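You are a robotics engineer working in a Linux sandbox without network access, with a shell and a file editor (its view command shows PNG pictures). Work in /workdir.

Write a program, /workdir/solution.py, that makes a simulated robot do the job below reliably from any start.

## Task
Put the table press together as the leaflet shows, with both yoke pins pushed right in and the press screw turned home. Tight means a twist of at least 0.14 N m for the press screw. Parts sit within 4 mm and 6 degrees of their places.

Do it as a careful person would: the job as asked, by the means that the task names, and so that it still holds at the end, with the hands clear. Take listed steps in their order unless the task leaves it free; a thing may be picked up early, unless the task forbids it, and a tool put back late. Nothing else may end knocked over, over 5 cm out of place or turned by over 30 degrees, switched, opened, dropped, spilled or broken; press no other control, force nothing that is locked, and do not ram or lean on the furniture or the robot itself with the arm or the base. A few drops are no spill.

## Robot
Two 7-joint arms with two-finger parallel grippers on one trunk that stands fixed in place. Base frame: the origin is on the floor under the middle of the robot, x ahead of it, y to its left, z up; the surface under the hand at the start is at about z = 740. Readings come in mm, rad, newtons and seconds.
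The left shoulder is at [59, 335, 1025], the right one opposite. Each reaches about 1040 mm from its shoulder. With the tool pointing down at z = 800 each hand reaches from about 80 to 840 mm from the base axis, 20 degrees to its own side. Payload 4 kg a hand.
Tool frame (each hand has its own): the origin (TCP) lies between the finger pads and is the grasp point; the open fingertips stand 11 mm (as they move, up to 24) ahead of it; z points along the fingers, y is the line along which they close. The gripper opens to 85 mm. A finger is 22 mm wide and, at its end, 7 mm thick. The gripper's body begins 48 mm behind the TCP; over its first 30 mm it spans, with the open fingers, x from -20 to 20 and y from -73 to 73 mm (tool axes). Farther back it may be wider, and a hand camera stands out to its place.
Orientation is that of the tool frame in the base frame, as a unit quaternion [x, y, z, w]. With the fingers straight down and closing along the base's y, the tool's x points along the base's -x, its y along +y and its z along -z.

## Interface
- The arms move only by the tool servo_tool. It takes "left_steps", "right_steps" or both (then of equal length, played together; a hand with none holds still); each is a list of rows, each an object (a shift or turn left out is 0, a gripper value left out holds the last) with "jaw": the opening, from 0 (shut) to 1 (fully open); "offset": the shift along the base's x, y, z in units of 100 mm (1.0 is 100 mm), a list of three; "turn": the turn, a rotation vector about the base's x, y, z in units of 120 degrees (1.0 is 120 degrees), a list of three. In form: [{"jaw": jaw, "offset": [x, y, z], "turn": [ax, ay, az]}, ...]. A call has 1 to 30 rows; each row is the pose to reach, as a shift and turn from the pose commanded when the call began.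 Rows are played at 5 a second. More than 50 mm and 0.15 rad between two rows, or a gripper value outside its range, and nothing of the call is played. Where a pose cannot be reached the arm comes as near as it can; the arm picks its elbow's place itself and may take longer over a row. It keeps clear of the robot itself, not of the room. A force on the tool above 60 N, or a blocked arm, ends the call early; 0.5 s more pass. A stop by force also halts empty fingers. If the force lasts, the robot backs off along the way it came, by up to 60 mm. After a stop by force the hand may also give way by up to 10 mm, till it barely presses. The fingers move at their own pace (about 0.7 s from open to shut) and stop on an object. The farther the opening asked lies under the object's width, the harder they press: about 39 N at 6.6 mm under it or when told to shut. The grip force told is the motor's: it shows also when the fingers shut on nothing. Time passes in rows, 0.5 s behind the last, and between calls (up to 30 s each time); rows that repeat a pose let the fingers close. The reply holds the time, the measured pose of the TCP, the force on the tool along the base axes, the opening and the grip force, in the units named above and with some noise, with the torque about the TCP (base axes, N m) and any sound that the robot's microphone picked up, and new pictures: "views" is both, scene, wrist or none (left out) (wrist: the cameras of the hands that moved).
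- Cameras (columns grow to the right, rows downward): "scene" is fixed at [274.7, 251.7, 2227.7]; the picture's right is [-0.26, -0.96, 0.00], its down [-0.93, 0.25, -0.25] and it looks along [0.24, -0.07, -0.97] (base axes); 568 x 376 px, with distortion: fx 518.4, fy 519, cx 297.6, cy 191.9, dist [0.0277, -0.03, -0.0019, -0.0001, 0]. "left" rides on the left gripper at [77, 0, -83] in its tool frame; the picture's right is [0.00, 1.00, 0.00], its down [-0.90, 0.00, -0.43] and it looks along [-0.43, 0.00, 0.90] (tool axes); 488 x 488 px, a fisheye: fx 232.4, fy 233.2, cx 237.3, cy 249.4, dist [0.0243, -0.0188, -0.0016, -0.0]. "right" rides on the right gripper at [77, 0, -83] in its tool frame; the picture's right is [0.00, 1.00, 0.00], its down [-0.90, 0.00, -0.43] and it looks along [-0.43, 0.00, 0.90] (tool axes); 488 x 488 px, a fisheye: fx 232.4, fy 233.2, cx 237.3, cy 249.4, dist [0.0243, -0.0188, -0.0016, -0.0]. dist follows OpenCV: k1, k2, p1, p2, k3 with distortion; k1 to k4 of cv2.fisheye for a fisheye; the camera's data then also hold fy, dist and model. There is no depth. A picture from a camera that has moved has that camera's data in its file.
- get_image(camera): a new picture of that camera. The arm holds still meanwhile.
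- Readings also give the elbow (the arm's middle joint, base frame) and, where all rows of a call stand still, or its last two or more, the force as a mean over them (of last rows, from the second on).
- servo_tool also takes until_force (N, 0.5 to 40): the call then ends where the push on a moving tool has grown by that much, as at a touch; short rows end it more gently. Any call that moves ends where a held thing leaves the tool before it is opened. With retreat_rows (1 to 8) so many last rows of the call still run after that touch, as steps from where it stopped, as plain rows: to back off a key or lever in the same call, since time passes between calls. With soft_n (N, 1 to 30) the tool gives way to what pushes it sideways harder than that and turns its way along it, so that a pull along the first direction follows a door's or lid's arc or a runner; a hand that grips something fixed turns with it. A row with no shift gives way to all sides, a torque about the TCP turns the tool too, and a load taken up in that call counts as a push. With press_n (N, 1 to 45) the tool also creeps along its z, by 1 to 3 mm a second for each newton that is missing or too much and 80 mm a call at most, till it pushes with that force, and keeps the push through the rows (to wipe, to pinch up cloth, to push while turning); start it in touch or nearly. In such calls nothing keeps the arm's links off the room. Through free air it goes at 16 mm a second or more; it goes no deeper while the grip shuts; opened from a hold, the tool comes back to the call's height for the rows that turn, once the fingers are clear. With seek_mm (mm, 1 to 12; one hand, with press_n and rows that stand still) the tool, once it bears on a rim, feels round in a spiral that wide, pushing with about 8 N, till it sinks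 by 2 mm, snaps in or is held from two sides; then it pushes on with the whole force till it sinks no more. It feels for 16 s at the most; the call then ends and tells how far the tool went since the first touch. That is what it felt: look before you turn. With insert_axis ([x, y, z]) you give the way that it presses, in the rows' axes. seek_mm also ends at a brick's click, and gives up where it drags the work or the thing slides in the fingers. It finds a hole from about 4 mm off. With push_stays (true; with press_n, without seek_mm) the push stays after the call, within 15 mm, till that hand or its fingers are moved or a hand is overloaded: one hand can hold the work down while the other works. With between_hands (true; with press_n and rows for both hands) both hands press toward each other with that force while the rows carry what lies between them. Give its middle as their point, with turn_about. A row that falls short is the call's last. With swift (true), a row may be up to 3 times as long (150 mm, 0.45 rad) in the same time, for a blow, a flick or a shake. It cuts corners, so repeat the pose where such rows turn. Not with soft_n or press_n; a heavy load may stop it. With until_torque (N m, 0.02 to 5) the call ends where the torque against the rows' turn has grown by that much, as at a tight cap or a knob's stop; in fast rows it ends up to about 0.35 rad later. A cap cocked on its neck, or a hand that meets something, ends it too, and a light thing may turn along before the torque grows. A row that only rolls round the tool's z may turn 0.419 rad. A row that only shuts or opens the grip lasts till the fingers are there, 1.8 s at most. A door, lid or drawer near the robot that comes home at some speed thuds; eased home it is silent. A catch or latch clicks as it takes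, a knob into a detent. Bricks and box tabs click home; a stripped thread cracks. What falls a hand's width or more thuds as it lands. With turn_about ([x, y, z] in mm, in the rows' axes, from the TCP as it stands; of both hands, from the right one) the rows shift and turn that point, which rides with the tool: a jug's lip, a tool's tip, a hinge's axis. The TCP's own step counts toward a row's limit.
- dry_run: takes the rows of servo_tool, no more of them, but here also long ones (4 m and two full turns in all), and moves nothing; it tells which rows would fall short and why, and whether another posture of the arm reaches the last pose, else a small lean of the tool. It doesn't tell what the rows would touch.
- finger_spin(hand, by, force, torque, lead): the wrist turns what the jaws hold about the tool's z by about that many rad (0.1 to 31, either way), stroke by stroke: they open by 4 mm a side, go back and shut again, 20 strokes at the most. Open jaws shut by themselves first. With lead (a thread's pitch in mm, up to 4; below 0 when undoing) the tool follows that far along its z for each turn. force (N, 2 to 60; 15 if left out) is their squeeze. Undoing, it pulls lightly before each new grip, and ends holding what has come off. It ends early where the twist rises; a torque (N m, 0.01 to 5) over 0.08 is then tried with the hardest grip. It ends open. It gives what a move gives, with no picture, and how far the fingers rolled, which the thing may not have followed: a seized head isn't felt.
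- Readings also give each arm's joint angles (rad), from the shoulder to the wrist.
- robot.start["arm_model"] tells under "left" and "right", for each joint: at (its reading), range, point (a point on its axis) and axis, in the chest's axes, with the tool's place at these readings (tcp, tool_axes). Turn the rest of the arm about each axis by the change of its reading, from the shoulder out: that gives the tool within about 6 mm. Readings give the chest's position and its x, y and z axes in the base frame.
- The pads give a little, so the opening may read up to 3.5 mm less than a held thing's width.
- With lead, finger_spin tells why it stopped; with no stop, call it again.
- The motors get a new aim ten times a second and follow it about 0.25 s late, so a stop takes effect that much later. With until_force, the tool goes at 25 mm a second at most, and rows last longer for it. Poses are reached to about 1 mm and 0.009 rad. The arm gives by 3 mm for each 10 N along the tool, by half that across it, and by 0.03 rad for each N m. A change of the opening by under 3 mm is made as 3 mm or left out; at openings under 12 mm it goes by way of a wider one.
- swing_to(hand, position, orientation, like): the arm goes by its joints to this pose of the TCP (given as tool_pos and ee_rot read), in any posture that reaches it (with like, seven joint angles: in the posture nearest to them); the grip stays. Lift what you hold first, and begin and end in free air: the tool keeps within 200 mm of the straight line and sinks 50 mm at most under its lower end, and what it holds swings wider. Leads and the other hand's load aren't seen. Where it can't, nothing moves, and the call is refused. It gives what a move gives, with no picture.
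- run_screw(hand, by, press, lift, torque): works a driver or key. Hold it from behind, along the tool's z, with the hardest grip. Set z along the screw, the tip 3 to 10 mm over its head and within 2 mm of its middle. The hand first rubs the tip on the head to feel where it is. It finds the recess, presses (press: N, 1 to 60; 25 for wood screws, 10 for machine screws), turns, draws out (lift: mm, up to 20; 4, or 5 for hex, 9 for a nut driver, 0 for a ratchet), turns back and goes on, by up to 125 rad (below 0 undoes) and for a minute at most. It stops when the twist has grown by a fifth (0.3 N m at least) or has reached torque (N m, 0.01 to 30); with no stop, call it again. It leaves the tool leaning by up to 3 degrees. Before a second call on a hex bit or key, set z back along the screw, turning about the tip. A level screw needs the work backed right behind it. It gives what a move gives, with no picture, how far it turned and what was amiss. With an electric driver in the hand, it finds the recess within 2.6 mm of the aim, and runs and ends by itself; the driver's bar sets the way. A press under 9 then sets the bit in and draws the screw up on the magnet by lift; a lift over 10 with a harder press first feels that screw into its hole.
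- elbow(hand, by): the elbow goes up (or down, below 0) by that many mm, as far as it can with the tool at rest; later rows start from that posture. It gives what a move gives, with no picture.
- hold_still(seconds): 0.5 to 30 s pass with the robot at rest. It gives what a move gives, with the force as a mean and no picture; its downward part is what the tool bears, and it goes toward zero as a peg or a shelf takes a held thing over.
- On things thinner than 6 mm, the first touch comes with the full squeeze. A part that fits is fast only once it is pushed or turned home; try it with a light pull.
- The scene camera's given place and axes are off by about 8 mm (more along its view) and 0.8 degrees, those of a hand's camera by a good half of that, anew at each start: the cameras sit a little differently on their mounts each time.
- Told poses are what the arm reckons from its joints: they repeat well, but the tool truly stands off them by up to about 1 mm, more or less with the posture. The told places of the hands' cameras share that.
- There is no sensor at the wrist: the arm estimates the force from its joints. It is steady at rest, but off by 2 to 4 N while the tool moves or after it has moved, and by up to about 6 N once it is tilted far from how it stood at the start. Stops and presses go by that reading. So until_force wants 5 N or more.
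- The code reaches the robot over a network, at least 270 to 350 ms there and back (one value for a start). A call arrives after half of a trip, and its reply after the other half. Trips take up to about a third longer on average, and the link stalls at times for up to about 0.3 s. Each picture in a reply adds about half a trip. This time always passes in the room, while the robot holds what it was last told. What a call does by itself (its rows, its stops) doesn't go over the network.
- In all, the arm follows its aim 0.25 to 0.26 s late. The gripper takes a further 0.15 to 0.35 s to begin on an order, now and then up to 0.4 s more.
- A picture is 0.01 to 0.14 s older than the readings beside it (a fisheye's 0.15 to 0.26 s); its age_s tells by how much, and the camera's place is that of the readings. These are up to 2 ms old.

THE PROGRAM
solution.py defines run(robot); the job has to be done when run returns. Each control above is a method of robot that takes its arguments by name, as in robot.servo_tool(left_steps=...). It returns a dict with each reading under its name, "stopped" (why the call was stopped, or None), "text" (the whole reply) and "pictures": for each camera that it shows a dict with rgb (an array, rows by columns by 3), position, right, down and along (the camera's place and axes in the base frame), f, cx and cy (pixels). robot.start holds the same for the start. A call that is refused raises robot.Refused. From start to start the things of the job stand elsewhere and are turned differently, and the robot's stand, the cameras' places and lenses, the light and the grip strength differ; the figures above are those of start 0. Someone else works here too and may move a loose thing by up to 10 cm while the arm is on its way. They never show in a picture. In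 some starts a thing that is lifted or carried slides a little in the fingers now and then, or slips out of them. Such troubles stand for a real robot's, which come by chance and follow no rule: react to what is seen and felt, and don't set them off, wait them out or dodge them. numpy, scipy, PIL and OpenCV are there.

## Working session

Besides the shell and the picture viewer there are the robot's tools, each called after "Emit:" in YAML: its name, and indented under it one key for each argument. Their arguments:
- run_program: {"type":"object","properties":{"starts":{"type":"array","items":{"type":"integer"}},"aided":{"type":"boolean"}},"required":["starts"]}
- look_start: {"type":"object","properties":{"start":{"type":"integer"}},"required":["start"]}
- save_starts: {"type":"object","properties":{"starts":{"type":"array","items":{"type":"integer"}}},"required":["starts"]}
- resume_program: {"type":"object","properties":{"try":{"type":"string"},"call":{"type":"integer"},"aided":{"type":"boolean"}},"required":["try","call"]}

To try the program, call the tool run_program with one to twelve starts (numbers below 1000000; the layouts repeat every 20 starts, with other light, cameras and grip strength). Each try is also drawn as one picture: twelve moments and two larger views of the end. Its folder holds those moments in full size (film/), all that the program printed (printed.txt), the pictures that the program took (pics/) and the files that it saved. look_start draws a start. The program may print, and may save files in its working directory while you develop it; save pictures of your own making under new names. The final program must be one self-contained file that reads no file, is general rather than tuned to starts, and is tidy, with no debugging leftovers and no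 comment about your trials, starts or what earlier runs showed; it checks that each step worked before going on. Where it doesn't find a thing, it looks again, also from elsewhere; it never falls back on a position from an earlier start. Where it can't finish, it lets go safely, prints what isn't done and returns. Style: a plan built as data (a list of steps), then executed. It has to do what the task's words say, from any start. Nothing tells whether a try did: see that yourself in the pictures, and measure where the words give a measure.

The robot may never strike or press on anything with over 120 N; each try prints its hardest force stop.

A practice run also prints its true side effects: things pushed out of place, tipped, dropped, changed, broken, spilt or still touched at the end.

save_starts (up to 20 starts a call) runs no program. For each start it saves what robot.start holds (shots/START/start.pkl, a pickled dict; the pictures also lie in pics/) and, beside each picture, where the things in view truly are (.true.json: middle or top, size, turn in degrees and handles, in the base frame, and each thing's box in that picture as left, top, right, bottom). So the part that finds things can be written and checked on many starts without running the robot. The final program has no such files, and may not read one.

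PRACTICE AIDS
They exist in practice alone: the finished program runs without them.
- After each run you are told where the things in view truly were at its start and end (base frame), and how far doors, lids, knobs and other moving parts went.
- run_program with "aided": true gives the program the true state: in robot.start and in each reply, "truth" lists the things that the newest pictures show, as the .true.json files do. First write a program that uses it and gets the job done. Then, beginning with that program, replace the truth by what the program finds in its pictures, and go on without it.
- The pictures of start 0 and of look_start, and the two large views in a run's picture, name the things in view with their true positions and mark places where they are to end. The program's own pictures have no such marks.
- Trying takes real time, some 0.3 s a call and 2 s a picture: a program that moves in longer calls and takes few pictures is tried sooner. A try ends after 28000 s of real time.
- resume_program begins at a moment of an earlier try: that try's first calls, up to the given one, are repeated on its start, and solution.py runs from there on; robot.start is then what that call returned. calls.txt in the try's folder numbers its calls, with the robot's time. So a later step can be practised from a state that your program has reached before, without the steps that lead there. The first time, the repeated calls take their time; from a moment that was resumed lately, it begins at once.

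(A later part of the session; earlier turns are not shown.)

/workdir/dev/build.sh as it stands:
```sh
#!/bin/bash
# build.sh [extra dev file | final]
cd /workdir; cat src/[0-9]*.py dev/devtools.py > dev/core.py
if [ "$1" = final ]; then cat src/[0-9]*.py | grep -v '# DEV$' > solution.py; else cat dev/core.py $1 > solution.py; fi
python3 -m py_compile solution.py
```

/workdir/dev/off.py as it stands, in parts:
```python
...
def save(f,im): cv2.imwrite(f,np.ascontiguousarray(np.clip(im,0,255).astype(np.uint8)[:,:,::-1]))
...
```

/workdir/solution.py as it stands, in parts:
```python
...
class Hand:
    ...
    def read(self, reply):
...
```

```bash
cd /workdir && tail -n 45 runs/042_start220/trace.txt | cut -c1-150 | grep -v stroke; dev/build.sh final; awk 'length>130{print FILENAME": "FNR": "length}' solution.py; grep -n "trace\|TAG\|DEV\|note(\|open(\|pickle\|truth" solution.py; sed -n 1,40p solution.py; grep -n "#" solution.py | grep -v "# ------" | cut -c1-170; python3 - <<'E'
import ast,re
src=open('solution.py').read(); t=ast.parse(src)
names=[n.name for n in ast.walk(t) if isinstance(n,(ast.FunctionDef,ast.ClassDef))]
for n in t.body:
    if isinstance(n,ast.Assign):
        names+=[x.id for tg in n.targets for x in ast.walk(tg) if isinstance(x,ast.Name)]
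    if isinstance(n,(ast.Import,ast.ImportFrom)): names+=[a.asname or a.name for a in n.names]
print('unused:',[n for n in names if len(re.findall(r'\b'+n+r'\b',src))<2])
E
```

```text
JOB press screw right cost 57 6 w 26.0 take [ 822. -120.  821.] yaw -174 lean [20.  2.] put [ 591.  117. 1002.] yaw -105 lean [ 5. 19.]
  pre #0 0.73 72 [ 0.1 -0.3  0. ] [0. 0. 1.]
  at [0.24 0.43 0.64] [0.1 2.3 1.7]
   STOP servo_tool stopped in row 9 (right hand): the held thing left the tool; the commanded pose is now the measured one
TROUBLE put the press screw into the nut the press screw slipped out of the right hand
SLIP press screw [ 823. -120.  860.] yaw -173 lean [20.  2.] from [ 825.18 -119.41  783.53]
STEP put the press screw into the nut 1098 call 444
JOB press screw right cost 83 6 w 26.0 take [ 822. -120.  821.] yaw 7 lean [20.  2.] put [ 588.  120. 1002.] yaw -0 lean [20. -0.]
  pre #1 0.48 48 [-1.1 -0.9  0. ] [ 0.   0.  -3.6]
  at [0.73 0.39 0.18] [-0.3  1.5  2. ]
  hover [-0.3  2.1  0.6] 40.1 25.9 [ 0.68  0.84 -0.44  0.68  0.61  1.46  2.18]
  held #2 0.40 40 [ 1.8 -0.3  0.2] [-0.2 -0.  -0.1]
  peck [0. 0.] 1.9
  peck [1.6 0. ] 2.2
  peck [-1.6  0. ] 8.1 then 26.8/22.0 [-0.1  1.9  0.6] [ 2.97  0.55 -4.77]
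  press 1.1 [-0.8  0.7  8.6]
STEP turn the press screw home 1160 call 470
    tighten [590. 120. 984.] yaw 151 lean [-0.  0.] 0.72 open 0.24
  press -0.3 [-1.   1.2  6.3]
END real 484 cpu 8
"""Puts the table press together: staves, hoop, plate, yoke, pins and screw.

Lengths are in mm and angles in degrees unless a name says otherwise.
A pose is a 4 x 4 matrix in the robot's base frame.
"""
import functools
import itertools
from dataclasses import dataclass, field, replace
from typing import Callable

import cv2
import numpy as np
from scipy.ndimage import map_coordinates
from scipy.optimize import least_squares, linear_sum_assignment
from scipy.spatial.transform import Rotation


class Failed(Exception):
    """A step did not work."""


class Slipped(Failed):
    """The part has left the fingers."""


# ---------------------------------------------------------------- geometry

X, Y, Z = np.eye(3)
HERE = np.eye(4)


def unit(v):
    v = np.asarray(v, float)
    return v / (np.linalg.norm(v, axis=-1, keepdims=True) + 1e-12)


def length(v):
    return float(np.linalg.norm(v))


127:OTHER_ARM = 230.0               # how far the wrist keeps from the other shoulder
128:MAST, MAST_ROOM = np.array([-60.0, 0.0]), 130.0     # the post between the arms, and how far wrist and elbow keep from it
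514:# An outline is an array with a row for each edge point: the point, the edge's direction,
515:# and the direction in which the part's own colour lies.
643:    share: float        # of the outline's points in view, those that were found in their place
644:    count: int          # how many these are
645:    crisp: float        # the same share, with faint edges counting less
683:SWING_FLOOR = TABLE + 320.0     # over all that stands on the table, with room for a swing to sink
719:        self.base = None        # the press base, as this arm and its camera reckon
720:        self.load = None        # what it holds
927:FLOOR_TOP = TABLE + 66.6        # the slotted floor of the press
1023:    play: float = 7.0           # room on each side between the open fingers and the part
1024:    swivel: int = 20            # up to which angle the camera can tell how the part has turned between the fingers
1041:    outline: Callable           # its edges as seen from an eye
1042:    tint: Callable              # how much a colour is the part's own
1044:    find: Callable              # the parts that pictures show, as they are laid out, in an area of the table
1045:    alike: list = field(default_factory=lambda: [HERE])     # the turns that leave it as it was
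1046:    holds: list = field(default_factory=list)               # those that are fit for putting it in
1047:    rough_holds: list = field(default_factory=list)         # those that only serve to set it down elsewhere
1048:    rests: list = field(default_factory=list)               # the turns in which it may lie; it is set down in the first
1049:    cue: Callable = None                                    # what gives it away in a picture
1050:    probes: np.ndarray = None                               # points where the cue shows (+1) or does not (-1)
1051:    swivel: float = 2.0                                     # how far it usually turns between the fingers
1052:    leeway: float = 3.0                                     # how far it usually is from where it was found
1117:# ---- staves: the frame lies on the top, x along the width
1182:# ---- the hoop: the frame lies on its top
1214:# ---- the pressing plate: the frame lies on its underside
1246:# ---- the yoke: the frame lies on its nut, y along the bar
1286:# ---- the pins: the frame lies where handle and shaft meet, z toward the tip
1296:    shaft = shaft.repeat(np.where(shaft[:, 2] > PIN_LENGTH - 0.1, 3, 1), axis=0)        # the tip matters most
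1347:# ---- the press screw: the frame lies on its tip, z toward its head and x along its tommy bar
1565:CLOSE_LOOKS = [(0, 190, 0), (0, 200, 25), (90, 180, 0), (180, 190, 0), (135, 230, 0), (45, 230, 0)]    # yaw, distance, tilt
1577:        self.leads = []         # places near which a missing part may lie
1578:        self.phantoms = []      # what looked like parts, but could not be felt
1579:        self.tried = []         # each hand with the poses in which it has taken or put a part
1743:        # Pictures from well aside tell the camera's roll from the base's turn.
1770:SPARE_TABLE = ((-90.0, 230.0), (-480.0, 480.0))     # about the base
1778:    turns: list                 # the turns of the part that suit as well
1779:    way: np.ndarray             # the direction in which it goes in
1780:    depth: float = 0.0          # from the mouth to home
1781:    hover: float = 35.0         # how far before the mouth it is brought
1782:    pitch: float = 1.5          # between the places that are tried at the mouth
1783:    stretch: float = 1.0        # how much farther these reach along the finger pads than across them
1784:    rounds: tuple = ((7, 0.0), (19, 0.7), (19, 0.9))    # how many are tried, after a look at the load with how much doubt
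1785:    push: float = 10.0          # N
1786:    buttons: tuple = ()         # where a fingertip meets the part once it is right in
1799:    take: np.ndarray            # the part's turn for picking it up, among its like ones
1800:    put: np.ndarray             # and for putting it in
1978:                # Round parts follow the finger best along their length.
2005:FEELING_STEP = 2.2              # mm a row
2006:PROUD = 3.5                     # how far a part may stand out of its place under the fingertips
2007:CAUGHT = 15.0                   # a part that stands out less than this is in its seat, but caught on an edge
2008:LONGEST_SLIDE = 10.0            # of a part between the fingers
2015:    held: np.ndarray            # its pose in the tool frame
2018:    origin: Part                # as it was picked up
2255:SCREW_TOP = NUT_TOP + SCREW_LENGTH - SHAFT_LENGTH       # once it is home
2257:TIGHT = 0.3                     # N m, twice what is asked for
2398:                bench.loose.append(load.origin)         # not yet clear of what held it, it has slid back in
unused: []
```

```bash
cd /workdir && grep -v '# DEV$' src/40_hand.py
```

```text
# ---------------------------------------------------------------- a hand

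FULL_OPENING = 85.0
CAMERA_IN_TOOL = np.array([77.0, 0.0, -83.0])
ROW_TURN = 8.0
MAX_ROWS = 30
TRAVEL_STEP, CARRY_STEP, TRAVEL_MARGIN = 36.0, 22.0, 20.0
SWING_FLOOR = TABLE + 320.0     # over all that stands on the table, with room for a swing to sink


def straight_path(start, goal, step):
    """Poses from start to goal, no more than a row apart."""
    distance, angle = gap(start, goal)
    count = max(1, int(np.ceil(max(distance / step, angle / ROW_TURN))))
    swing = rotvec(goal[:3, :3] @ start[:3, :3].T)
    return [pose(start[:3, 3] + (goal[:3, 3] - start[:3, 3]) * share, rotation(swing * share) @ start[:3, :3])
            for share in np.arange(1, count + 1) / count]


def turning_path(start, goal, windings, step):
    """Like straight_path, but the yaw takes so many extra full turns on the way."""
    (yaw, lean), (goal_yaw, goal_lean) = yaw_and_lean(start), yaw_and_lean(goal)
    spin = wrap(goal_yaw - yaw) + 360 * windings
    tilt = length(goal_lean - lean)
    angle = np.hypot(spin, tilt) + abs(spin) * 0.1 * (max(length(lean), length(goal_lean)) > 15)
    count = max(1, int(np.ceil(max(gap(start, goal)[0] / step, angle / (ROW_TURN - 0.8)))))
    return [tool_pose(start[:3, 3] + (goal[:3, 3] - start[:3, 3]) * share, yaw + spin * share,
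                      lean + (goal_lean - lean) * share) for share in np.arange(1, count + 1) / count]


def raised(p, height):
    return shift(z=max(0.0, height - p[2, 3])) @ p


class Hand:
    """One arm with its gripper and camera."""

    def __init__(self, robot, name):
        self.robot, self.name = robot, name
        self.side = 1 if name == "left" else -1
        self.chain = Chain(robot.start, name)
        self.mount = Mount()
        self.rest = tool_pose((480, self.side * 520, 1150), self.side * 60)
        self.base = None        # the press base, as this arm and its camera reckon
        self.load = None        # what it holds
        self.read(robot.start)

    def read(self, reply):
        def reading(key):
            return np.array(reply[f"{self.name}_{key}"], float)
        self.pose = pose(reading("tool_pos"), Rotation.from_quat(reading("ee_rot")).as_matrix())
        self.force, self.moment = reading("ft_force"), reading("moment")
        self.opening, self.joints, self.elbow = float(reading("grip_width")), reading("joint angles"), reading("elbow")
        self.reply = reply
        if self.load and self.opening < self.load.width - 5:
            raise Slipped(f"the {self.load.kind.name} slipped out of the {self.name} hand")
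        return reply["stopped"]

    @property
    def at(self):
        return self.pose[:3, 3]

    def call(self, control, **arguments):
        return self.read(getattr(self.robot, control)(hand=self.name, **arguments))

    def avoid_mast(self):
        """An elbow that has sagged inward to the mast blocks the arm."""
        if length(self.elbow[:2] - MAST) < MAST_ROOM + 45 and self.side * self.chain.swivel(self.joints) > 12:
            self.call("elbow", by=150)

    def play(self, poses, opening=None, **options):
        """Plays poses as rows. Returns why the arm stopped early, or None."""
        while poses:
            self.avoid_mast()
            count = next((i for i, p in enumerate(poses[:MAX_ROWS]) if gap(self.pose, p)[1] > 170), MAX_ROWS)
            rows = [{"offset": ((p[:3, 3] - self.at) / 100).tolist(),
                     "turn": (rotvec(p[:3, :3] @ self.pose[:3, :3].T) / np.radians(120)).tolist()}
                    for p in poses[:count]]
            if opening is not None:
                rows[0]["jaw"] = float(np.clip(opening / FULL_OPENING, 0, 1))
            stopped = self.read(self.robot.servo_tool(**{f"{self.name}_steps": rows}, **options))
            reached, poses = poses[:count][-1], poses[count:]
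            if stopped:
                return stopped
            if poses:
                if gap(self.pose, reached)[0] > 15 or gap(self.pose, reached)[1] > 6:
                    return "fell short"
                poses = straight_path(self.pose, poses[0], 45) + poses[1:]
        return None

    def move(self, *goals, step=TRAVEL_STEP, opening=None, rest=0, **options):
        """Goes straight through the goals, step mm a row. Returns why the arm stopped early, or None."""
        path, last = [], self.pose
        for goal in goals:
            path += straight_path(last, goal, step)
            last = goal
        stopped = self.play(path + [last] * rest, opening, **options)
        if not stopped and gap(self.pose, last)[0] > 15:
            if "until_force" not in options or length(self.force) < 15:
                raise Failed(f"the {self.name} arm cannot follow to {last[:3, 3].round()}")
            stopped = "held back"
        return stopped

    def ease_off(self):
        """Rows count from the last aim, and that lies beyond the hand for as long as it presses on something."""
        for _ in range(4):
            if length(self.force) > 15:
                self.play(straight_path(self.pose, shift(*15 * unit(self.force)) @ self.pose, 8))

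    def set_opening(self, opening):
        self.play([self.pose] * 2, opening)
        self.play([self.pose])

    def points(self, opening=None):
        """The outside of the hand and its load, in the tool frame."""
        own = hand_points(round(self.opening if opening is None else opening))
        return np.vstack([own, apply(self.load.held, self.load.kind.points)]) if self.load else own

    def hurdle(self, line, solids, points, step):
        """The line of poses, raised just so far that these points of the tool pass over the solids."""
        floor = min(line[0][2, 3], line[-1][2, 3])
        ceiling = max(solid.bounds[1, 2] for solid in solids) + np.linalg.norm(points, axis=1).max()

        def at_height(p, height):
            return self.eased(shift(z=height - p[2, 3]) @ p)

        def lowest(p):
            heights = np.arange(floor, ceiling, 12.0)[::-1]
            return next((h + 12 for h in heights if clearance(apply(at_height(p, h), points), solids) < TRAVEL_MARGIN), floor)

        needed = np.array([lowest(p) for p in line])
        needed[[0, -1]] = np.maximum(needed[[0, -1]], (line[0][2, 3], line[-1][2, 3]))
        index = np.arange(len(line))
        needed = (needed - 0.8 * step * (np.abs(index - index[:, None]) - 1).clip(0)).max(1)
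        needed = np.minimum(np.maximum.accumulate(needed), np.maximum.accumulate(needed[::-1])[::-1])
        corners = [line[0], *(at_height(p, height) for p, height in zip(line, needed)), line[-1]]
        return [p for a, b in zip(corners, corners[1:]) for p in straight_path(a, b, 1.35 * step)]

    def route(self, start, joints, goal, solids, points, step):
        """A low path clear of these solids that the arm can follow from these joint angles; None if there is none."""
        spin = wrap(yaw_and_lean(goal)[0] - yaw_and_lean(start)[0])
        options = []
        for windings in (0, -1, 1):
            if abs(joints[6] - self.side * 0.85 * np.radians(spin + 360 * windings)) < 4.2:
                path = self.hurdle([start] + turning_path(start, goal, windings, step), solids, points, step)
                track = self.chain.follow(joints, path)
                if track is not None and abs(self.chain.swivel(track[-1])) < 80 and \
                        self.chain.room(track) > min(0.06, self.chain.room(joints) - 0.02):
                    options.append((min(self.chain.room(track[-1]), 0.3) - 0.001 * len(path), windings, path))
        return max(options)[2] if options else None

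    def posture(self, goal):
        """Joint angles for a pose, with the elbow up and a little outward; None if out of reach."""
        seed = np.array([-0.2, 0.5, -0.6, 1.5, 0.3, 1.2, 0.0])
        tool = self.chain.forward(seed)[0]
        tracks = [self.chain.follow(seed, turning_path(tool, goal, windings, 60.0)) for windings in (0, -1, 1)]
        ends = [track[-1] for track in tracks if track is not None]
        joints = min(ends, key=lambda end: abs(end[6]), default=None)
        if joints is None:
            return None
        for _ in range(40):
            error = self.side * self.chain.swivel(joints) + 12 + 9 * joints[6]
            if abs(error) < 3:
                break
            tool, points, axes = self.chain.forward(joints)
            idle = np.linalg.svd(np.vstack([np.cross(axes, tool[:3, 3] - points).T / 300, axes.T]))[2][-1]
            trials = [joints + sign * 0.08 * idle for sign in (1, -1)]
            trial = min(trials, key=lambda q: abs(self.side * self.chain.swivel(q) + 12 + 9 * q[6]))
            track = self.chain.follow(trial, [goal])
            if track is None:
                break
            joints = track[-1]
        return joints if self.chain.room(joints) > 0.05 else None

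    def swing(self, goal):
        """Goes to a pose high in free air, into the usual posture."""
        joints = self.posture(goal)
        if joints is None:
            raise Failed(f"the {self.name} arm cannot reach {goal[:3, 3].round()}")
        self.call("swing_to", position=goal[:3, 3].tolist(), like=joints.tolist(),
                  orientation=Rotation.from_matrix(goal[:3, :3]).as_quat().tolist())

    def unwind(self, goal, points):
        """Swings, high up and near the shoulder, into a posture from which the goal is easy to reach."""
        height = SWING_FLOOR + np.linalg.norm(points[points[:, 2] > -40], axis=1).max()

        def drawn_in(p):
            away = length((p[:3, 3] - self.chain.shoulder)[:2])
            return self.eased(shift(*((480 - away) * self.outward(p[:3, 3]))) @ raised(p, height))

        self.move(self.eased(raised(self.pose, height - 60)), drawn_in(self.pose))
        self.swing(drawn_in(goal))

    def travel(self, goal, solids, opening=None):
        """Goes to a pose without touching these solids."""
        points = self.points() if opening is None else np.vstack([self.points(), self.points(opening)])
        step = CARRY_STEP if self.load else TRAVEL_STEP
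        for attempt in range(3):
            self.ease_off()
            if gap(self.pose, goal)[0] < 1 and gap(self.pose, goal)[1] < 1 and opening is None:
                return
            path = self.route(self.pose, self.joints, goal, solids, points, step) if attempt != 1 else None
            if not path:
                self.unwind(goal, points)
                path = self.route(self.pose, self.joints, goal, solids, points, step)
            stopped = self.play(path, opening) if path else "no way"
            distance, angle = gap(self.pose, goal)
            if distance < 5 and angle < 3:
                return
            if stopped and "force" in stopped:
                break
        raise Failed(f"the {self.name} hand did not get to {goal[:3, 3].round()}")

    def look(self):
        """A picture of this hand's camera, taken at rest."""
        self.play([self.pose], views="wrist")
        return View(self.reply["pictures"][self.name], self.pose, self.opening, self.mount)

    def outward(self, point):
        """The level direction from the shoulder to a point."""
        return unit((np.asarray(point) - self.chain.shoulder)[:2])

    def eased(self, tool):
        """The pose, leant outward or inward about the TCP as far as the arm's reach needs."""
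        if self.chain.strain(tool) == 0:
            return tool
        way = np.cross([*self.outward(tool[:3, 3]), 0], Z)
        for angle in sorted(range(-40, 70, 2), key=abs):
            leant = pose(tool[:3, 3], turn(way, angle)[:3, :3] @ tool[:3, :3])
            if self.chain.strain(leant) == 0:
                return leant
        return tool

    def awkwardness(self, tool):
        """By how many degrees a pose's yaw comes too near the ends of the last joint."""
        turned = self.side * (yaw_and_lean(tool)[0] - heading(self.outward(tool[:3, 3])))
        return max(0.0, abs(wrap(turned - 165)) - 130)

    def viewpoint(self, target, yaw, distance, lean=(0.0, 0.0), off_axis=15.0):
        """A pose from which the camera sees the target, leaning as far as the arm's reach needs."""
        sight = turn(Y, -off_axis)[:3, 2]
        for extra in sorted(range(-40, 68, 4), key=abs):
            tool = tool_pose((0, 0, 0), yaw, np.asarray(lean) + extra * self.outward(target))
            tool = shift(*(target - apply(tool, CAMERA_IN_TOOL + distance * sight))) @ tool
            if self.chain.strain(tool) == 0:
                break
        return tool
```

```bash
cd /workdir && cp solution.py bak/solution_043.py && rm -rf bak/src_043 && cp -r src bak/src_043 && ls runs | sed 's/.*start//' | sort -nu | awk '$1>=220' | tr '\n' ' '; md5sum solution.py
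```

```text
220 221 222 225 236 237 239 256 257 259 277 279 0e98c4609aeaaa9e156dcf77d0f04e63  solution.py
```

Emit:
run_program:
  starts: [223,224,226,227,228,229,230,231,232,233,234,235]

```text
start 223: the program ran to its end; ended at 1365 s after 570 calls; force stops 0; side effects: none; picture: runs/043_start223/film.png
truly, at the start (base frame, mm): oak stave middle [540.0, 389.0, 796.0], turned -99.0 degrees; oak stave middle [582.0, 382.0, 796.0], turned -99.0 degrees; oak stave middle [623.0, 376.0, 796.0], turned -99.0 degrees; oak stave middle [665.0, 369.0, 796.0], turned -99.0 degrees; oak stave middle [706.0, 362.0, 796.0], turned -99.0 degrees; oak stave middle [748.0, 356.0, 796.0], turned -99.0 degrees; oak stave middle [479.0, 0.0, 796.0], turned -101.0 degrees; oak stave middle [520.0, -8.0, 796.0], turned -101.0 degrees; oak stave middle [561.0, -16.0, 796.0], turned -101.0 degrees; oak stave middle [603.0, -24.0, 796.0], turned -101.0 degrees; oak stave middle [644.0, -32.0, 796.0], turned -101.0 degrees; oak stave middle [685.0, -40.0, 796.0], turned -101.0 degrees; yoke pin middle [540.0, -126.0, 758.0], turned -87.0 degrees; yoke pin middle [542.0, -170.0, 758.0], turned -87.0 degrees; top hoop middle [562.0, 551.0, 749.0], turned -60.0 degrees; pressing plate middle [762.0, 649.0, 787.0], turned 22.0 degrees
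truly, at the end (base frame, mm): oak stave middle [558.0, 115.0, 835.0], turned -30.0 degrees; oak stave middle [535.0, 138.0, 835.0], turned -60.0 degrees; oak stave middle [646.0, 202.0, 835.0], turned -60.0 degrees; oak stave middle [654.0, 170.0, 835.0], turned 90.0 degrees; oak stave middle [590.0, 106.0, 835.0], turned 0.0 degrees; oak stave middle [590.0, 234.0, 835.0], turned 0.0 degrees; oak stave middle [534.0, 202.0, 835.0], turned 60.0 degrees; oak stave middle [645.0, 138.0, 835.0], turned 60.0 degrees; oak stave middle [558.0, 225.0, 835.0], turned -150.0 degrees; oak stave middle [622.0, 225.0, 835.0], turned -30.0 degrees; oak stave middle [526.0, 170.0, 835.0], turned -90.0 degrees; yoke pin middle [573.0, 286.0, 786.0], turned -91.0 degrees; yoke pin middle [572.0, 54.0, 786.0], turned -90.0 degrees; top hoop middle [591.0, 170.0, 879.0], turned 60.0 degrees; pressing plate middle [590.0, 171.0, 854.0], turned 68.0 degrees; press yoke middle [590.0, 170.0, 858.0], turned 90.0 degrees
the press is assembled

start 224: the program ran to its end; ended at 1304 s after 540 calls; force stops 0; side effects: none; picture: runs/043_start224/film.png
truly, at the start (base frame, mm): oak stave middle [437.0, 416.0, 796.0], turned -94.0 degrees; oak stave middle [479.0, 413.0, 796.0], turned -94.0 degrees; oak stave middle [521.0, 410.0, 796.0], turned -94.0 degrees; oak stave middle [562.0, 407.0, 796.0], turned -94.0 degrees; oak stave middle [604.0, 404.0, 796.0], turned -94.0 degrees; oak stave middle [646.0, 401.0, 796.0], turned -94.0 degrees; oak stave middle [380.0, -11.0, 796.0], turned -80.0 degrees; oak stave middle [422.0, -4.0, 796.0], turned -80.0 degrees; oak stave middle [463.0, 4.0, 796.0], turned -80.0 degrees; oak stave middle [504.0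, 11.0, 796.0], turned -80.0 degrees; oak stave middle [546.0, 19.0, 796.0], turned -80.0 degrees; oak stave middle [587.0, 26.0, 796.0], turned -80.0 degrees; yoke pin middle [459.0, -87.0, 758.0], turned -82.0 degrees; yoke pin middle [465.0, -131.0, 758.0], turned -82.0 degrees; top hoop middle [408.0, 618.0, 749.0], turned -153.0 degrees; pressing plate middle [608.0, 540.0, 787.0], turned -109.0 degrees
truly, at the end (base frame, mm): oak stave middle [490.0, 284.0, 835.0], turned 0.0 degrees; oak stave middle [435.0, 252.0, 835.0], turned -119.0 degrees; oak stave middle [435.0, 188.0, 835.0], turned -61.0 degrees; oak stave middle [554.0, 220.0, 835.0], turned 90.0 degrees; oak stave middle [490.0, 156.0, 835.0], turned 0.0 degrees; oak stave middle [458.0, 165.0, 835.0], turned -30.0 degrees; oak stave middle [522.0, 165.0, 835.0], turned 30.0 degrees; oak stave middle [426.0, 220.0, 835.0], turned -90.0 degrees; oak stave middle [545.0, 188.0, 835.0], turned 60.0 degrees; yoke pin middle [472.0, 105.0, 786.0], turned -92.0 degrees; yoke pin middle [473.0, 336.0, 786.0], turned -90.0 degrees; top hoop middle [491.0, 220.0, 879.0], turned -62.0 degrees; pressing plate middle [490.0, 219.0, 854.0], turned -109.0 degrees; press yoke middle [490.0, 220.0, 858.0], turned 90.0 degrees; press screw middle [490.0, 220.0, 942.0], turned 150.0 degrees; slotted block middle [541.0, 409.0, 752.0], turned -94.0 degrees
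the press is assembled

start 226: the program ran to its end; ended at 1356 s after 560 calls; force stops 0; side effects: none; picture: runs/043_start226/film.png
truly, at the start (base frame, mm): oak stave middle [414.0, 464.0, 796.0], turned -100.0 degrees; oak stave middle [455.0, 457.0, 796.0], turned -100.0 degrees; oak stave middle [496.0, 449.0, 796.0], turned -100.0 degrees; oak stave middle [538.0, 442.0, 796.0], turned -100.0 degrees; oak stave middle [579.0, 435.0, 796.0], turned -100.0 degrees; oak stave middle [620.0, 427.0, 796.0], turned -100.0 degrees; oak stave middle [423.0, 2.0, 796.0], turned -87.0 degrees; oak stave middle [465.0, 5.0, 796.0], turned -87.0 degrees; oak stave middle [507.0, 7.0, 796.0], turned -87.0 degrees; oak stave middle [549.0, 9.0, 796.0], turned -87.0 degrees; oak stave middle [591.0, 11.0, 796.0], turned -87.0 degrees; oak stave middle [633.0, 13.0, 796.0], turned -87.0 degrees; yoke pin middle [467.0, -92.0, 758.0], turned -110.0 degrees; yoke pin middle [451.0, -133.0, 758.0], turned -110.0 degrees; top hoop middle [440.0, 671.0, 749.0], turned 130.0 degrees; pressing plate middle [663.0, 258.0, 787.0], turned 76.0 degrees
truly, at the end (base frame, mm): oak stave middle [490.0, 156.0, 835.0], turned 0.0 degrees; oak stave middle [545.0, 188.0, 835.0], turned 60.0 degrees; oak stave middle [458.0, 276.0, 835.0], turned -150.0 degrees; oak stave middle [554.0, 220.0, 835.0], turned 90.0 degrees; oak stave middle [522.0, 165.0, 835.0], turned 30.0 degrees; oak stave middle [458.0, 165.0, 835.0], turned -30.0 degrees; oak stave middle [435.0, 252.0, 835.0], turned 60.0 degrees; oak stave middle [545.0, 252.0, 835.0], turned -60.0 degrees; yoke pin middle [473.0, 104.0, 786.0], turned -88.0 degrees; top hoop middle [491.0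, 220.0, 879.0], turned 160.0 degrees; pressing plate middle [491.0, 219.0, 854.0], turned -14.0 degrees; press yoke middle [490.0, 220.0, 858.0], turned 90.0 degrees; press screw middle [490.0, 220.0, 942.0], turned -71.0 degrees; slotted block middle [517.0, 446.0, 752.0], turned -100.0 degrees
the press is assembled

start 227: the program ran to its end; ended at 1607 s after 664 calls; force stops 0; side effects: none; picture: runs/043_start227/film.png
truly, at the start (base frame, mm): oak stave middle [505.0, 386.0, 796.0], turned -94.0 degrees; oak stave middle [547.0, 384.0, 796.0], turned -94.0 degrees; oak stave middle [589.0, 381.0, 796.0], turned -94.0 degrees; oak stave middle [631.0, 378.0, 796.0], turned -94.0 degrees; oak stave middle [673.0, 375.0, 796.0], turned -94.0 degrees; oak stave middle [715.0, 373.0, 796.0], turned -94.0 degrees; oak stave middle [470.0, -51.0, 796.0], turned -91.0 degrees; oak stave middle [512.0, -52.0, 796.0], turned -91.0 degrees; oak stave middle [553.0, -53.0, 796.0], turned -91.0 degrees; oak stave middle [595.0, -54.0, 796.0], turned -91.0 degrees; oak stave middle [637.0, -55.0, 796.0], turned -91.0 degrees; oak stave middle [679.0, -56.0, 796.0], turned -91.0 degrees; yoke pin middle [535.0, -147.0, 758.0], turned -117.0 degrees; yoke pin middle [515.0, -187.0, 758.0], turned -117.0 degrees; top hoop middle [572.0, 554.0, 749.0], turned 122.0 degrees; pressing plate middle [762.0, 564.0, 787.0], turned -104.0 degrees
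truly, at the end (base frame, mm): oak stave middle [645.0, 202.0, 835.0], turned -60.0 degrees; oak stave middle [526.0, 170.0, 835.0], turned -90.0 degrees; oak stave middle [558.0, 226.0, 835.0], turned -150.0 degrees; oak stave middle [590.0, 234.0, 835.0], turned 0.0 degrees; oak stave middle [654.0, 170.0, 835.0], turned 90.0 degrees; oak stave middle [590.0, 106.0, 835.0], turned 0.0 degrees; oak stave middle [622.0, 115.0, 835.0], turned -150.0 degrees; oak stave middle [622.0, 226.0, 835.0], turned -30.0 degrees; oak stave middle [645.0, 138.0, 835.0], turned 60.0 degrees; oak stave middle [534.0, 202.0, 835.0], turned -120.0 degrees; oak stave middle [558.0, 115.0, 835.0], turned 149.0 degrees; yoke pin middle [573.0, 55.0, 786.0], turned -90.0 degrees; yoke pin middle [573.0, 286.0, 786.0], turned -90.0 degrees; top hoop middle [590.0, 170.0, 879.0], turned -87.0 degrees; pressing plate middle [589.0, 170.0, 854.0], turned 61.0 degrees; press yoke middle [590.0, 171.0, 858.0], turned 90.0 degrees
the press is assembled

start 228: the program ran to its end; ended at 1304 s after 532 calls; force stops 0; side effects: none; picture: runs/043_start228/film.png
truly, at the start (base frame, mm): oak stave middle [422.0, 277.0, 796.0], turned -91.0 degrees; oak stave middle [464.0, 276.0, 796.0], turned -91.0 degrees; oak stave middle [506.0, 276.0, 796.0], turned -91.0 degrees; oak stave middle [548.0, 275.0, 796.0], turned -91.0 degrees; oak stave middle [590.0, 275.0, 796.0], turned -91.0 degrees; oak stave middle [632.0, 274.0, 796.0], turned -91.0 degrees; oak stave middle [452.0, -170.0, 796.0], turned -92.0 degrees; oak stave middle [494.0, -172.0, 796.0], turned -92.0 degrees; oak stave middle [536.0, -173.0, 796.0], turned -92.0 degrees; oak stave middle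 [578.0, -175.0, 796.0], turned -92.0 degrees; oak stave middle [620.0, -177.0, 796.0], turned -92.0 degrees; oak stave middle [662.0, -178.0, 796.0], turned -92.0 degrees; yoke pin middle [463.0, -259.0, 758.0], turned -112.0 degrees; yoke pin middle [447.0, -300.0, 758.0], turned -112.0 degrees; top hoop middle [442.0, 446.0, 749.0], turned 101.0 degrees; pressing plate middle [651.0, 477.0, 787.0], turned 55.0 degrees
truly, at the end (base frame, mm): oak stave middle [508.0, -35.0, 835.0], turned -30.0 degrees; oak stave middle [595.0, -12.0, 835.0], turned 59.0 degrees; oak stave middle [596.0, 52.0, 835.0], turned -60.0 degrees; oak stave middle [572.0, -35.0, 835.0], turned -150.0 degrees; oak stave middle [540.0, -44.0, 835.0], turned 0.0 degrees; oak stave middle [572.0, 76.0, 835.0], turned 150.0 degrees; oak stave middle [508.0, 76.0, 835.0], turned 30.0 degrees; oak stave middle [485.0, 52.0, 835.0], turned 60.0 degrees; oak stave middle [476.0, 20.0, 835.0], turned 90.0 degrees; oak stave middle [485.0, -12.0, 835.0], turned -60.0 degrees; oak stave middle [540.0, 84.0, 835.0], turned -180.0 degrees; yoke pin middle [523.0, 136.0, 786.0], turned -90.0 degrees; yoke pin middle [523.0, -95.0, 786.0], turned -92.0 degrees; top hoop middle [540.0, 20.0, 879.0], turned 130.0 degrees; pressing plate middle [540.0, 20.0, 854.0], turned -36.0 degrees; press yoke middle [540.0, 20.0, 858.0], turned 90.0 degrees
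the press is assembled

start 229: the program ran to its end; ended at 1313 s after 542 calls; force stops 0; side effects: none; picture: runs/043_start229/film.png
truly, at the start (base frame, mm): oak stave middle [372.0, 270.0, 796.0], turned -77.0 degrees; oak stave middle [413.0, 279.0, 796.0], turned -77.0 degrees; oak stave middle [454.0, 288.0, 796.0], turned -77.0 degrees; oak stave middle [495.0, 297.0, 796.0], turned -77.0 degrees; oak stave middle [536.0, 306.0, 796.0], turned -77.0 degrees; oak stave middle [577.0, 315.0, 796.0], turned -77.0 degrees; oak stave middle [350.0, -126.0, 796.0], turned -88.0 degrees; oak stave middle [392.0, -125.0, 796.0], turned -88.0 degrees; oak stave middle [434.0, -123.0, 796.0], turned -88.0 degrees; oak stave middle [476.0, -121.0, 796.0], turned -88.0 degrees; oak stave middle [518.0, -120.0, 796.0], turned -88.0 degrees; oak stave middle [560.0, -118.0, 796.0], turned -88.0 degrees; yoke pin middle [366.0, -228.0, 758.0], turned -115.0 degrees; yoke pin middle [348.0, -268.0, 758.0], turned -115.0 degrees; top hoop middle [386.0, 538.0, 749.0], turned 33.0 degrees; pressing plate middle [643.0, 460.0, 787.0], turned 47.0 degrees
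truly, at the end (base frame, mm): oak stave middle [385.0, 38.0, 835.0], turned -60.0 degrees; oak stave middle [495.0, 38.0, 835.0], turned 60.0 degrees; oak stave middle [408.0, 15.0, 835.0], turned -30.0 degrees; oak stave middle [504.0, 70.0, 835.0], turned -90.0 degrees; oak stave middle [440.0, 6.0, 835.0], turned 0.0 degrees; oak stave middle [376.0, 70.0, 835.0], turned -90.0 degrees; oak stave middle [440.0, 134.0, 835.0], turned 1.0 degrees; oak stave middle [385.0, 102.0, 835.0], turned -120.0 degrees; oak stave middle [472.0, 126.0, 835.0], turned 150.0 degrees; oak stave middle [408.0, 126.0, 835.0], turned 30.0 degrees; yoke pin middle [423.0, -46.0, 786.0], turned -89.0 degrees; yoke pin middle [423.0, 186.0, 786.0], turned -90.0 degrees; top hoop middle [440.0, 70.0, 879.0], turned 122.0 degrees; pressing plate middle [441.0, 70.0, 854.0], turned -42.0 degrees; press yoke middle [440.0, 70.0, 858.0], turned 90.0 degrees; press screw middle [440.0, 70.0, 942.0], turned -171.0 degrees
the press is assembled

start 230: the program ran to its end; ended at 1583 s after 654 calls; force stops 0; side effects: none; picture: runs/043_start230/film.png
truly, at the start (base frame, mm): oak stave middle [439.0, 388.0, 796.0], turned -119.0 degrees; oak stave middle [476.0, 368.0, 796.0], turned -119.0 degrees; oak stave middle [513.0, 347.0, 796.0], turned -119.0 degrees; oak stave middle [549.0, 327.0, 796.0], turned -119.0 degrees; oak stave middle [586.0, 307.0, 796.0], turned -119.0 degrees; oak stave middle [623.0, 286.0, 796.0], turned -119.0 degrees; oak stave middle [409.0, -96.0, 796.0], turned -87.0 degrees; oak stave middle [451.0, -94.0, 796.0], turned -87.0 degrees; oak stave middle [493.0, -91.0, 796.0], turned -87.0 degrees; oak stave middle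 [535.0, -89.0, 796.0], turned -87.0 degrees; oak stave middle [577.0, -87.0, 796.0], turned -87.0 degrees; oak stave middle [619.0, -84.0, 796.0], turned -87.0 degrees; yoke pin middle [341.0, -170.0, 758.0], turned -81.0 degrees; yoke pin middle [347.0, -213.0, 758.0], turned -81.0 degrees; top hoop middle [418.0, 546.0, 749.0], turned 19.0 degrees; pressing plate middle [611.0, 540.0, 787.0], turned -171.0 degrees
truly, at the end (base frame, mm): oak stave middle [495.0, 88.0, 835.0], turned -120.0 degrees; oak stave middle [440.0, 184.0, 835.0], turned 0.0 degrees; oak stave middle [472.0, 176.0, 835.0], turned -30.0 degrees; oak stave middle [408.0, 64.0, 835.0], turned -30.0 degrees; oak stave middle [472.0, 65.0, 835.0], turned 30.0 degrees; oak stave middle [440.0, 56.0, 835.0], turned 0.0 degrees; oak stave middle [504.0, 120.0, 835.0], turned -89.0 degrees; oak stave middle [376.0, 120.0, 835.0], turned -90.0 degrees; oak stave middle [408.0, 176.0, 835.0], turned -150.0 degrees; oak stave middle [384.0, 152.0, 835.0], turned 60.0 degrees; oak stave middle [495.0, 152.0, 835.0], turned 120.0 degrees; oak stave middle [385.0, 88.0, 835.0], turned -60.0 degrees; yoke pin middle [423.0, 5.0, 786.0], turned -90.0 degrees; yoke pin middle [423.0, 235.0, 786.0], turned -89.0 degrees; top hoop middle [440.0, 120.0, 879.0], turned -162.0 degrees; pressing plate middle [439.0, 118.0, 854.0], turned -78.0 degrees
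put the pressing plate inside: the pressing plate is not where it was
put the press screw into the nut: the press screw slipped out of the right hand
the press is assembled

start 231: the program ran to its end; ended at 1498 s after 617 calls; force stops 0; side effects: none; picture: runs/043_start231/film.png
truly, at the start (base frame, mm): oak stave middle [392.0, 360.0, 796.0], turned -88.0 degrees; oak stave middle [434.0, 362.0, 796.0], turned -88.0 degrees; oak stave middle [476.0, 364.0, 796.0], turned -88.0 degrees; oak stave middle [518.0, 365.0, 796.0], turned -88.0 degrees; oak stave middle [560.0, 367.0, 796.0], turned -88.0 degrees; oak stave middle [602.0, 368.0, 796.0], turned -88.0 degrees; oak stave middle [375.0, -33.0, 796.0], turned -89.0 degrees; oak stave middle [417.0, -32.0, 796.0], turned -89.0 degrees; oak stave middle [459.0, -31.0, 796.0], turned -89.0 degrees; oak stave middle [501.0, -30.0, 796.0], turned -89.0 degrees; oak stave middle [543.0, -29.0, 796.0], turned -89.0 degrees; oak stave middle [585.0, -28.0, 796.0], turned -89.0 degrees; yoke pin middle [478.0, -119.0, 758.0], turned -103.0 degrees; yoke pin middle [468.0, -161.0, 758.0], turned -103.0 degrees; top hoop middle [435.0, 551.0, 749.0], turned -73.0 degrees; pressing plate middle [621.0, 537.0, 787.0], turned 158.0 degrees
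truly, at the end (base frame, mm): oak stave middle [426.0, 170.0, 835.0], turned -90.0 degrees; oak stave middle [554.0, 170.0, 835.0], turned 90.0 degrees; oak stave middle [545.0, 138.0, 835.0], turned 60.0 degrees; oak stave middle [546.0, 202.0, 835.0], turned -60.0 degrees; oak stave middle [522.0, 226.0, 835.0], turned -30.0 degrees; oak stave middle [490.0, 234.0, 835.0], turned 0.0 degrees; oak stave middle [490.0, 106.0, 835.0], turned 180.0 degrees; oak stave middle [435.0, 202.0, 835.0], turned -120.0 degrees; oak stave middle [458.0, 115.0, 835.0], turned 150.0 degrees; oak stave middle [522.0, 115.0, 835.0], turned -150.0 degrees; oak stave middle [458.0, 225.0, 835.0], turned -150.0 degrees; yoke pin middle [473.0, 54.0, 786.0], turned -90.0 degrees; yoke pin middle [473.0, 286.0, 786.0], turned -89.0 degrees; top hoop middle [490.0, 170.0, 879.0], turned 46.0 degrees; pressing plate middle [492.0, 170.0, 854.0], turned 159.0 degrees; press yoke middle [490.0, 170.0, 858.0], turned 90.0 degrees
the stave slipped out of the left hand: feeling whether it fell into its place
stand stave 7 in a slot: the stave is felt -4.8 mm off its place
the press is assembled

start 232: the program ran to its end; ended at 1763 s after 666 calls; force stops 0; side effects: none; picture: runs/043_start232/film.png
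truly, at the start (base frame, mm): oak stave middle [471.0, 295.0, 796.0], turned -76.0 degrees; oak stave middle [511.0, 305.0, 796.0], turned -76.0 degrees; oak stave middle [552.0, 316.0, 796.0], turned -76.0 degrees; oak stave middle [593.0, 326.0, 796.0], turned -76.0 degrees; oak stave middle [633.0, 336.0, 796.0], turned -76.0 degrees; oak stave middle [674.0, 347.0, 796.0], turned -76.0 degrees; oak stave middle [467.0, -135.0, 796.0], turned -84.0 degrees; oak stave middle [509.0, -131.0, 796.0], turned -84.0 degrees; oak stave middle [551.0, -126.0, 796.0], turned -84.0 degrees; oak stave middle [593.0, -122.0, 796.0], turned -84.0 degrees; oak stave middle [635.0, -118.0, 796.0], turned -84.0 degrees; oak stave middle [676.0, -114.0, 796.0], turned -84.0 degrees; yoke pin middle [555.0, -232.0, 758.0], turned -100.0 degrees; yoke pin middle [547.0, -276.0, 758.0], turned -100.0 degrees; top hoop middle [506.0, 542.0, 749.0], turned -118.0 degrees; pressing plate middle [724.0, 478.0, 787.0], turned 18.0 degrees
truly, at the end (base frame, mm): oak stave middle [645.0, 102.0, 835.0], turned -60.0 degrees; oak stave middle [558.0, 126.0, 835.0], turned -150.0 degrees; oak stave middle [654.0, 70.0, 835.0], turned 90.0 degrees; oak stave middle [645.0, 38.0, 835.0], turned 61.0 degrees; oak stave middle [590.0, 134.0, 835.0], turned 0.0 degrees; oak stave middle [590.0, 6.0, 835.0], turned 0.0 degrees; oak stave middle [558.0, 15.0, 835.0], turned -30.0 degrees; oak stave middle [622.0, 15.0, 835.0], turned 30.0 degrees; oak stave middle [622.0, 126.0, 835.0], turned -30.0 degrees; yoke pin middle [573.0, -46.0, 786.0], turned -90.0 degrees; yoke pin middle [573.0, 186.0, 786.0], turned -90.0 degrees; top hoop middle [591.0, 70.0, 879.0], turned 31.0 degrees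; pressing plate middle [591.0, 70.0, 854.0], turned -68.0 degrees; press yoke middle [590.0, 70.0, 858.0], turned 90.0 degrees; press screw middle [590.0, 70.0, 942.0], turned 162.0 degrees; yoke stand middle [597.0, -399.0, 755.0], turned -14.0 degrees
stand stave 2 in a slot: the stave slipped out of the left hand
stand stave 2 in a slot: the fingers missed the stave: they stood 0.0 mm apart
stand stave 3 in a slot: the stave is not where it was
the press is assembled

start 233: the program ran to its end; ended at 1309 s after 539 calls; force stops 0; side effects: none; picture: runs/043_start233/film.png
truly, at the start (base frame, mm): oak stave middle [351.0, 382.0, 796.0], turned -94.0 degrees; oak stave middle [393.0, 379.0, 796.0], turned -94.0 degrees; oak stave middle [435.0, 376.0, 796.0], turned -94.0 degrees; oak stave middle [476.0, 372.0, 796.0], turned -94.0 degrees; oak stave middle [518.0, 369.0, 796.0], turned -94.0 degrees; oak stave middle [560.0, 366.0, 796.0], turned -94.0 degrees; oak stave middle [264.0, -16.0, 796.0], turned -90.0 degrees; oak stave middle [306.0, -16.0, 796.0], turned -90.0 degrees; oak stave middle [348.0, -17.0, 796.0], turned -90.0 degrees; oak stave middle [390.0, -17.0, 796.0], turned -90.0 degrees; oak stave middle [432.0, -17.0, 796.0], turned -90.0 degrees; oak stave middle [474.0, -18.0, 796.0], turned -90.0 degrees; yoke pin middle [337.0, -84.0, 758.0], turned -85.0 degrees; yoke pin middle [340.0, -128.0, 758.0], turned -85.0 degrees; top hoop middle [314.0, 600.0, 749.0], turned 1.0 degrees; pressing plate middle [476.0, 512.0, 787.0], turned 8.0 degrees
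truly, at the end (base frame, mm): oak stave middle [422.0, 225.0, 835.0], turned -30.0 degrees; oak stave middle [422.0, 115.0, 835.0], turned 30.0 degrees; oak stave middle [445.0, 202.0, 835.0], turned -60.0 degrees; oak stave middle [390.0, 234.0, 835.0], turned 0.0 degrees; oak stave middle [390.0, 106.0, 835.0], turned 0.0 degrees; oak stave middle [334.0, 138.0, 835.0], turned -60.0 degrees; oak stave middle [358.0, 226.0, 835.0], turned -150.0 degrees; oak stave middle [326.0, 170.0, 835.0], turned -90.0 degrees; oak stave middle [335.0, 202.0, 835.0], turned -120.0 degrees; oak stave middle [358.0, 114.0, 835.0], turned 149.0 degrees; yoke pin middle [373.0, 54.0, 786.0], turned -89.0 degrees; yoke pin middle [373.0, 285.0, 786.0], turned -90.0 degrees; top hoop middle [391.0, 170.0, 879.0], turned -89.0 degrees; pressing plate middle [391.0, 168.0, 854.0], turned 8.0 degrees; press yoke middle [390.0, 170.0, 858.0], turned 90.0 degrees; press screw middle [390.0, 170.0, 942.0], turned -16.0 degrees
the press is assembled

start 234: the program ran to its end; ended at 1432 s after 552 calls; force stops 0; side effects: none; picture: runs/043_start234/film.png
truly, at the start (base frame, mm): oak stave middle [593.0, 258.0, 796.0], turned -88.0 degrees; oak stave middle [635.0, 260.0, 796.0], turned -88.0 degrees; oak stave middle [677.0, 262.0, 796.0], turned -88.0 degrees; oak stave middle [719.0, 263.0, 796.0], turned -88.0 degrees; oak stave middle [761.0, 265.0, 796.0], turned -88.0 degrees; oak stave middle [803.0, 267.0, 796.0], turned -88.0 degrees; oak stave middle [467.0, -163.0, 796.0], turned -86.0 degrees; oak stave middle [509.0, -161.0, 796.0], turned -86.0 degrees; oak stave middle [551.0, -158.0, 796.0], turned -86.0 degrees; oak stave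 middle [593.0, -155.0, 796.0], turned -86.0 degrees; oak stave middle [635.0, -152.0, 796.0], turned -86.0 degrees; oak stave middle [677.0, -149.0, 796.0], turned -86.0 degrees; yoke pin middle [567.0, -230.0, 758.0], turned -89.0 degrees; yoke pin middle [568.0, -274.0, 758.0], turned -89.0 degrees; top hoop middle [531.0, 496.0, 749.0], turned 155.0 degrees; pressing plate middle [733.0, 438.0, 787.0], turned 76.0 degrees
truly, at the end (base frame, mm): oak stave middle [622.0, 126.0, 835.0], turned -30.0 degrees; oak stave middle [645.0, 102.0, 835.0], turned -60.0 degrees; oak stave middle [654.0, 70.0, 835.0], turned 90.0 degrees; oak stave middle [622.0, 15.0, 835.0], turned 30.0 degrees; oak stave middle [645.0, 38.0, 835.0], turned -120.0 degrees; oak stave middle [558.0, 15.0, 835.0], turned -30.0 degrees; oak stave middle [590.0, 6.0, 835.0], turned 0.0 degrees; yoke pin middle [573.0, 186.0, 786.0], turned -90.0 degrees; yoke pin middle [573.0, -46.0, 786.0], turned -90.0 degrees; top hoop middle [591.0, 71.0, 879.0], turned 154.0 degrees; pressing plate middle [590.0, 70.0, 854.0], turned -16.0 degrees; press yoke middle [590.0, 70.0, 858.0], turned 90.0 degrees; press screw middle [590.0, 70.0, 942.0], turned 95.0 degrees; yoke stand middle [613.0, -374.0, 755.0], turned -8.0 degrees
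the press is assembled

start 235: the program ran to its end; ended at 1406 s after 571 calls; force stops 0; side effects: none; picture: runs/043_start235/film.png
truly, at the start (base frame, mm): oak stave middle [422.0, 358.0, 796.0], turned -80.0 degrees; oak stave middle [464.0, 365.0, 796.0], turned -80.0 degrees; oak stave middle [505.0, 372.0, 796.0], turned -80.0 degrees; oak stave middle [547.0, 379.0, 796.0], turned -80.0 degrees; oak stave middle [588.0, 386.0, 796.0], turned -80.0 degrees; oak stave middle [629.0, 393.0, 796.0], turned -80.0 degrees; oak stave middle [419.0, -67.0, 796.0], turned -92.0 degrees; oak stave middle [461.0, -69.0, 796.0], turned -92.0 degrees; oak stave middle [503.0, -70.0, 796.0], turned -92.0 degrees; oak stave middle [545.0, -72.0, 796.0], turned -92.0 degrees; oak stave middle [587.0, -73.0, 796.0], turned -92.0 degrees; oak stave middle [629.0, -75.0, 796.0], turned -92.0 degrees; yoke pin middle [500.0, -178.0, 758.0], turned -59.0 degrees; yoke pin middle [523.0, -216.0, 758.0], turned -59.0 degrees; top hoop middle [639.0, 581.0, 749.0], turned -35.0 degrees; pressing plate middle [715.0, 115.0, 787.0], turned 157.0 degrees
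truly, at the end (base frame, mm): oak stave middle [604.0, 120.0, 835.0], turned 90.0 degrees; oak stave middle [595.0, 88.0, 835.0], turned 59.0 degrees; oak stave middle [540.0, 184.0, 835.0], turned 0.0 degrees; oak stave middle [485.0, 88.0, 835.0], turned 120.0 degrees; oak stave middle [476.0, 120.0, 835.0], turned -90.0 degrees; oak stave middle [485.0, 152.0, 835.0], turned -120.0 degrees; oak stave middle [508.0, 64.0, 835.0], turned 150.0 degrees; oak stave middle [540.0, 56.0, 835.0], turned -180.0 degrees; yoke pin middle [522.0, 236.0, 786.0], turned -91.0 degrees; yoke pin middle [523.0, 4.0, 786.0], turned -88.0 degrees; top hoop middle [541.0, 120.0, 879.0], turned 55.0 degrees; pressing plate middle [542.0, 121.0, 854.0], turned 66.0 degrees; press yoke middle [540.0, 120.0, 858.0], turned 90.0 degrees; press screw middle [540.0, 120.0, 942.0], turned -152.0 degrees; slotted block middle [525.0, 375.0, 752.0], turned -80.0 degrees
put the press screw into the nut: the press screw is not where it was
the press is assembled
```

```bash
cd /workdir && python3 - <<'E'
from PIL import Image, ImageDraw
for name,ss in (('a',(223,227,228)),('b',(230,231,226))):
    W=Image.new('RGB',(1280,400*len(ss)))
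    for i,s in enumerate(ss):
        im=Image.open(f'runs/043_start{s}/film.png').convert('RGB').crop((0,600,1280,1000))
        ImageDraw.Draw(im).text((25,5),str(s),fill=(0,255,0)); W.paste(im,(0,400*i))
    W.save(f'v/end043{name}.png')
E
ls runs/043_start231/pics | tail -8; ls runs/043_start231/film
```

```text
533_left.json
533_left.png
535_left.json
535_left.png
540_right.json
540_right.png
546_right.json
546_right.png
00_0s.png
01_45s.png
02_97s.png
03_153s.png
04_215s.png
05_336s.png
06_502s.png
07_770s.png
08_901s.png
09_1059s.png
10_1302s.png
11_1498s.png
```

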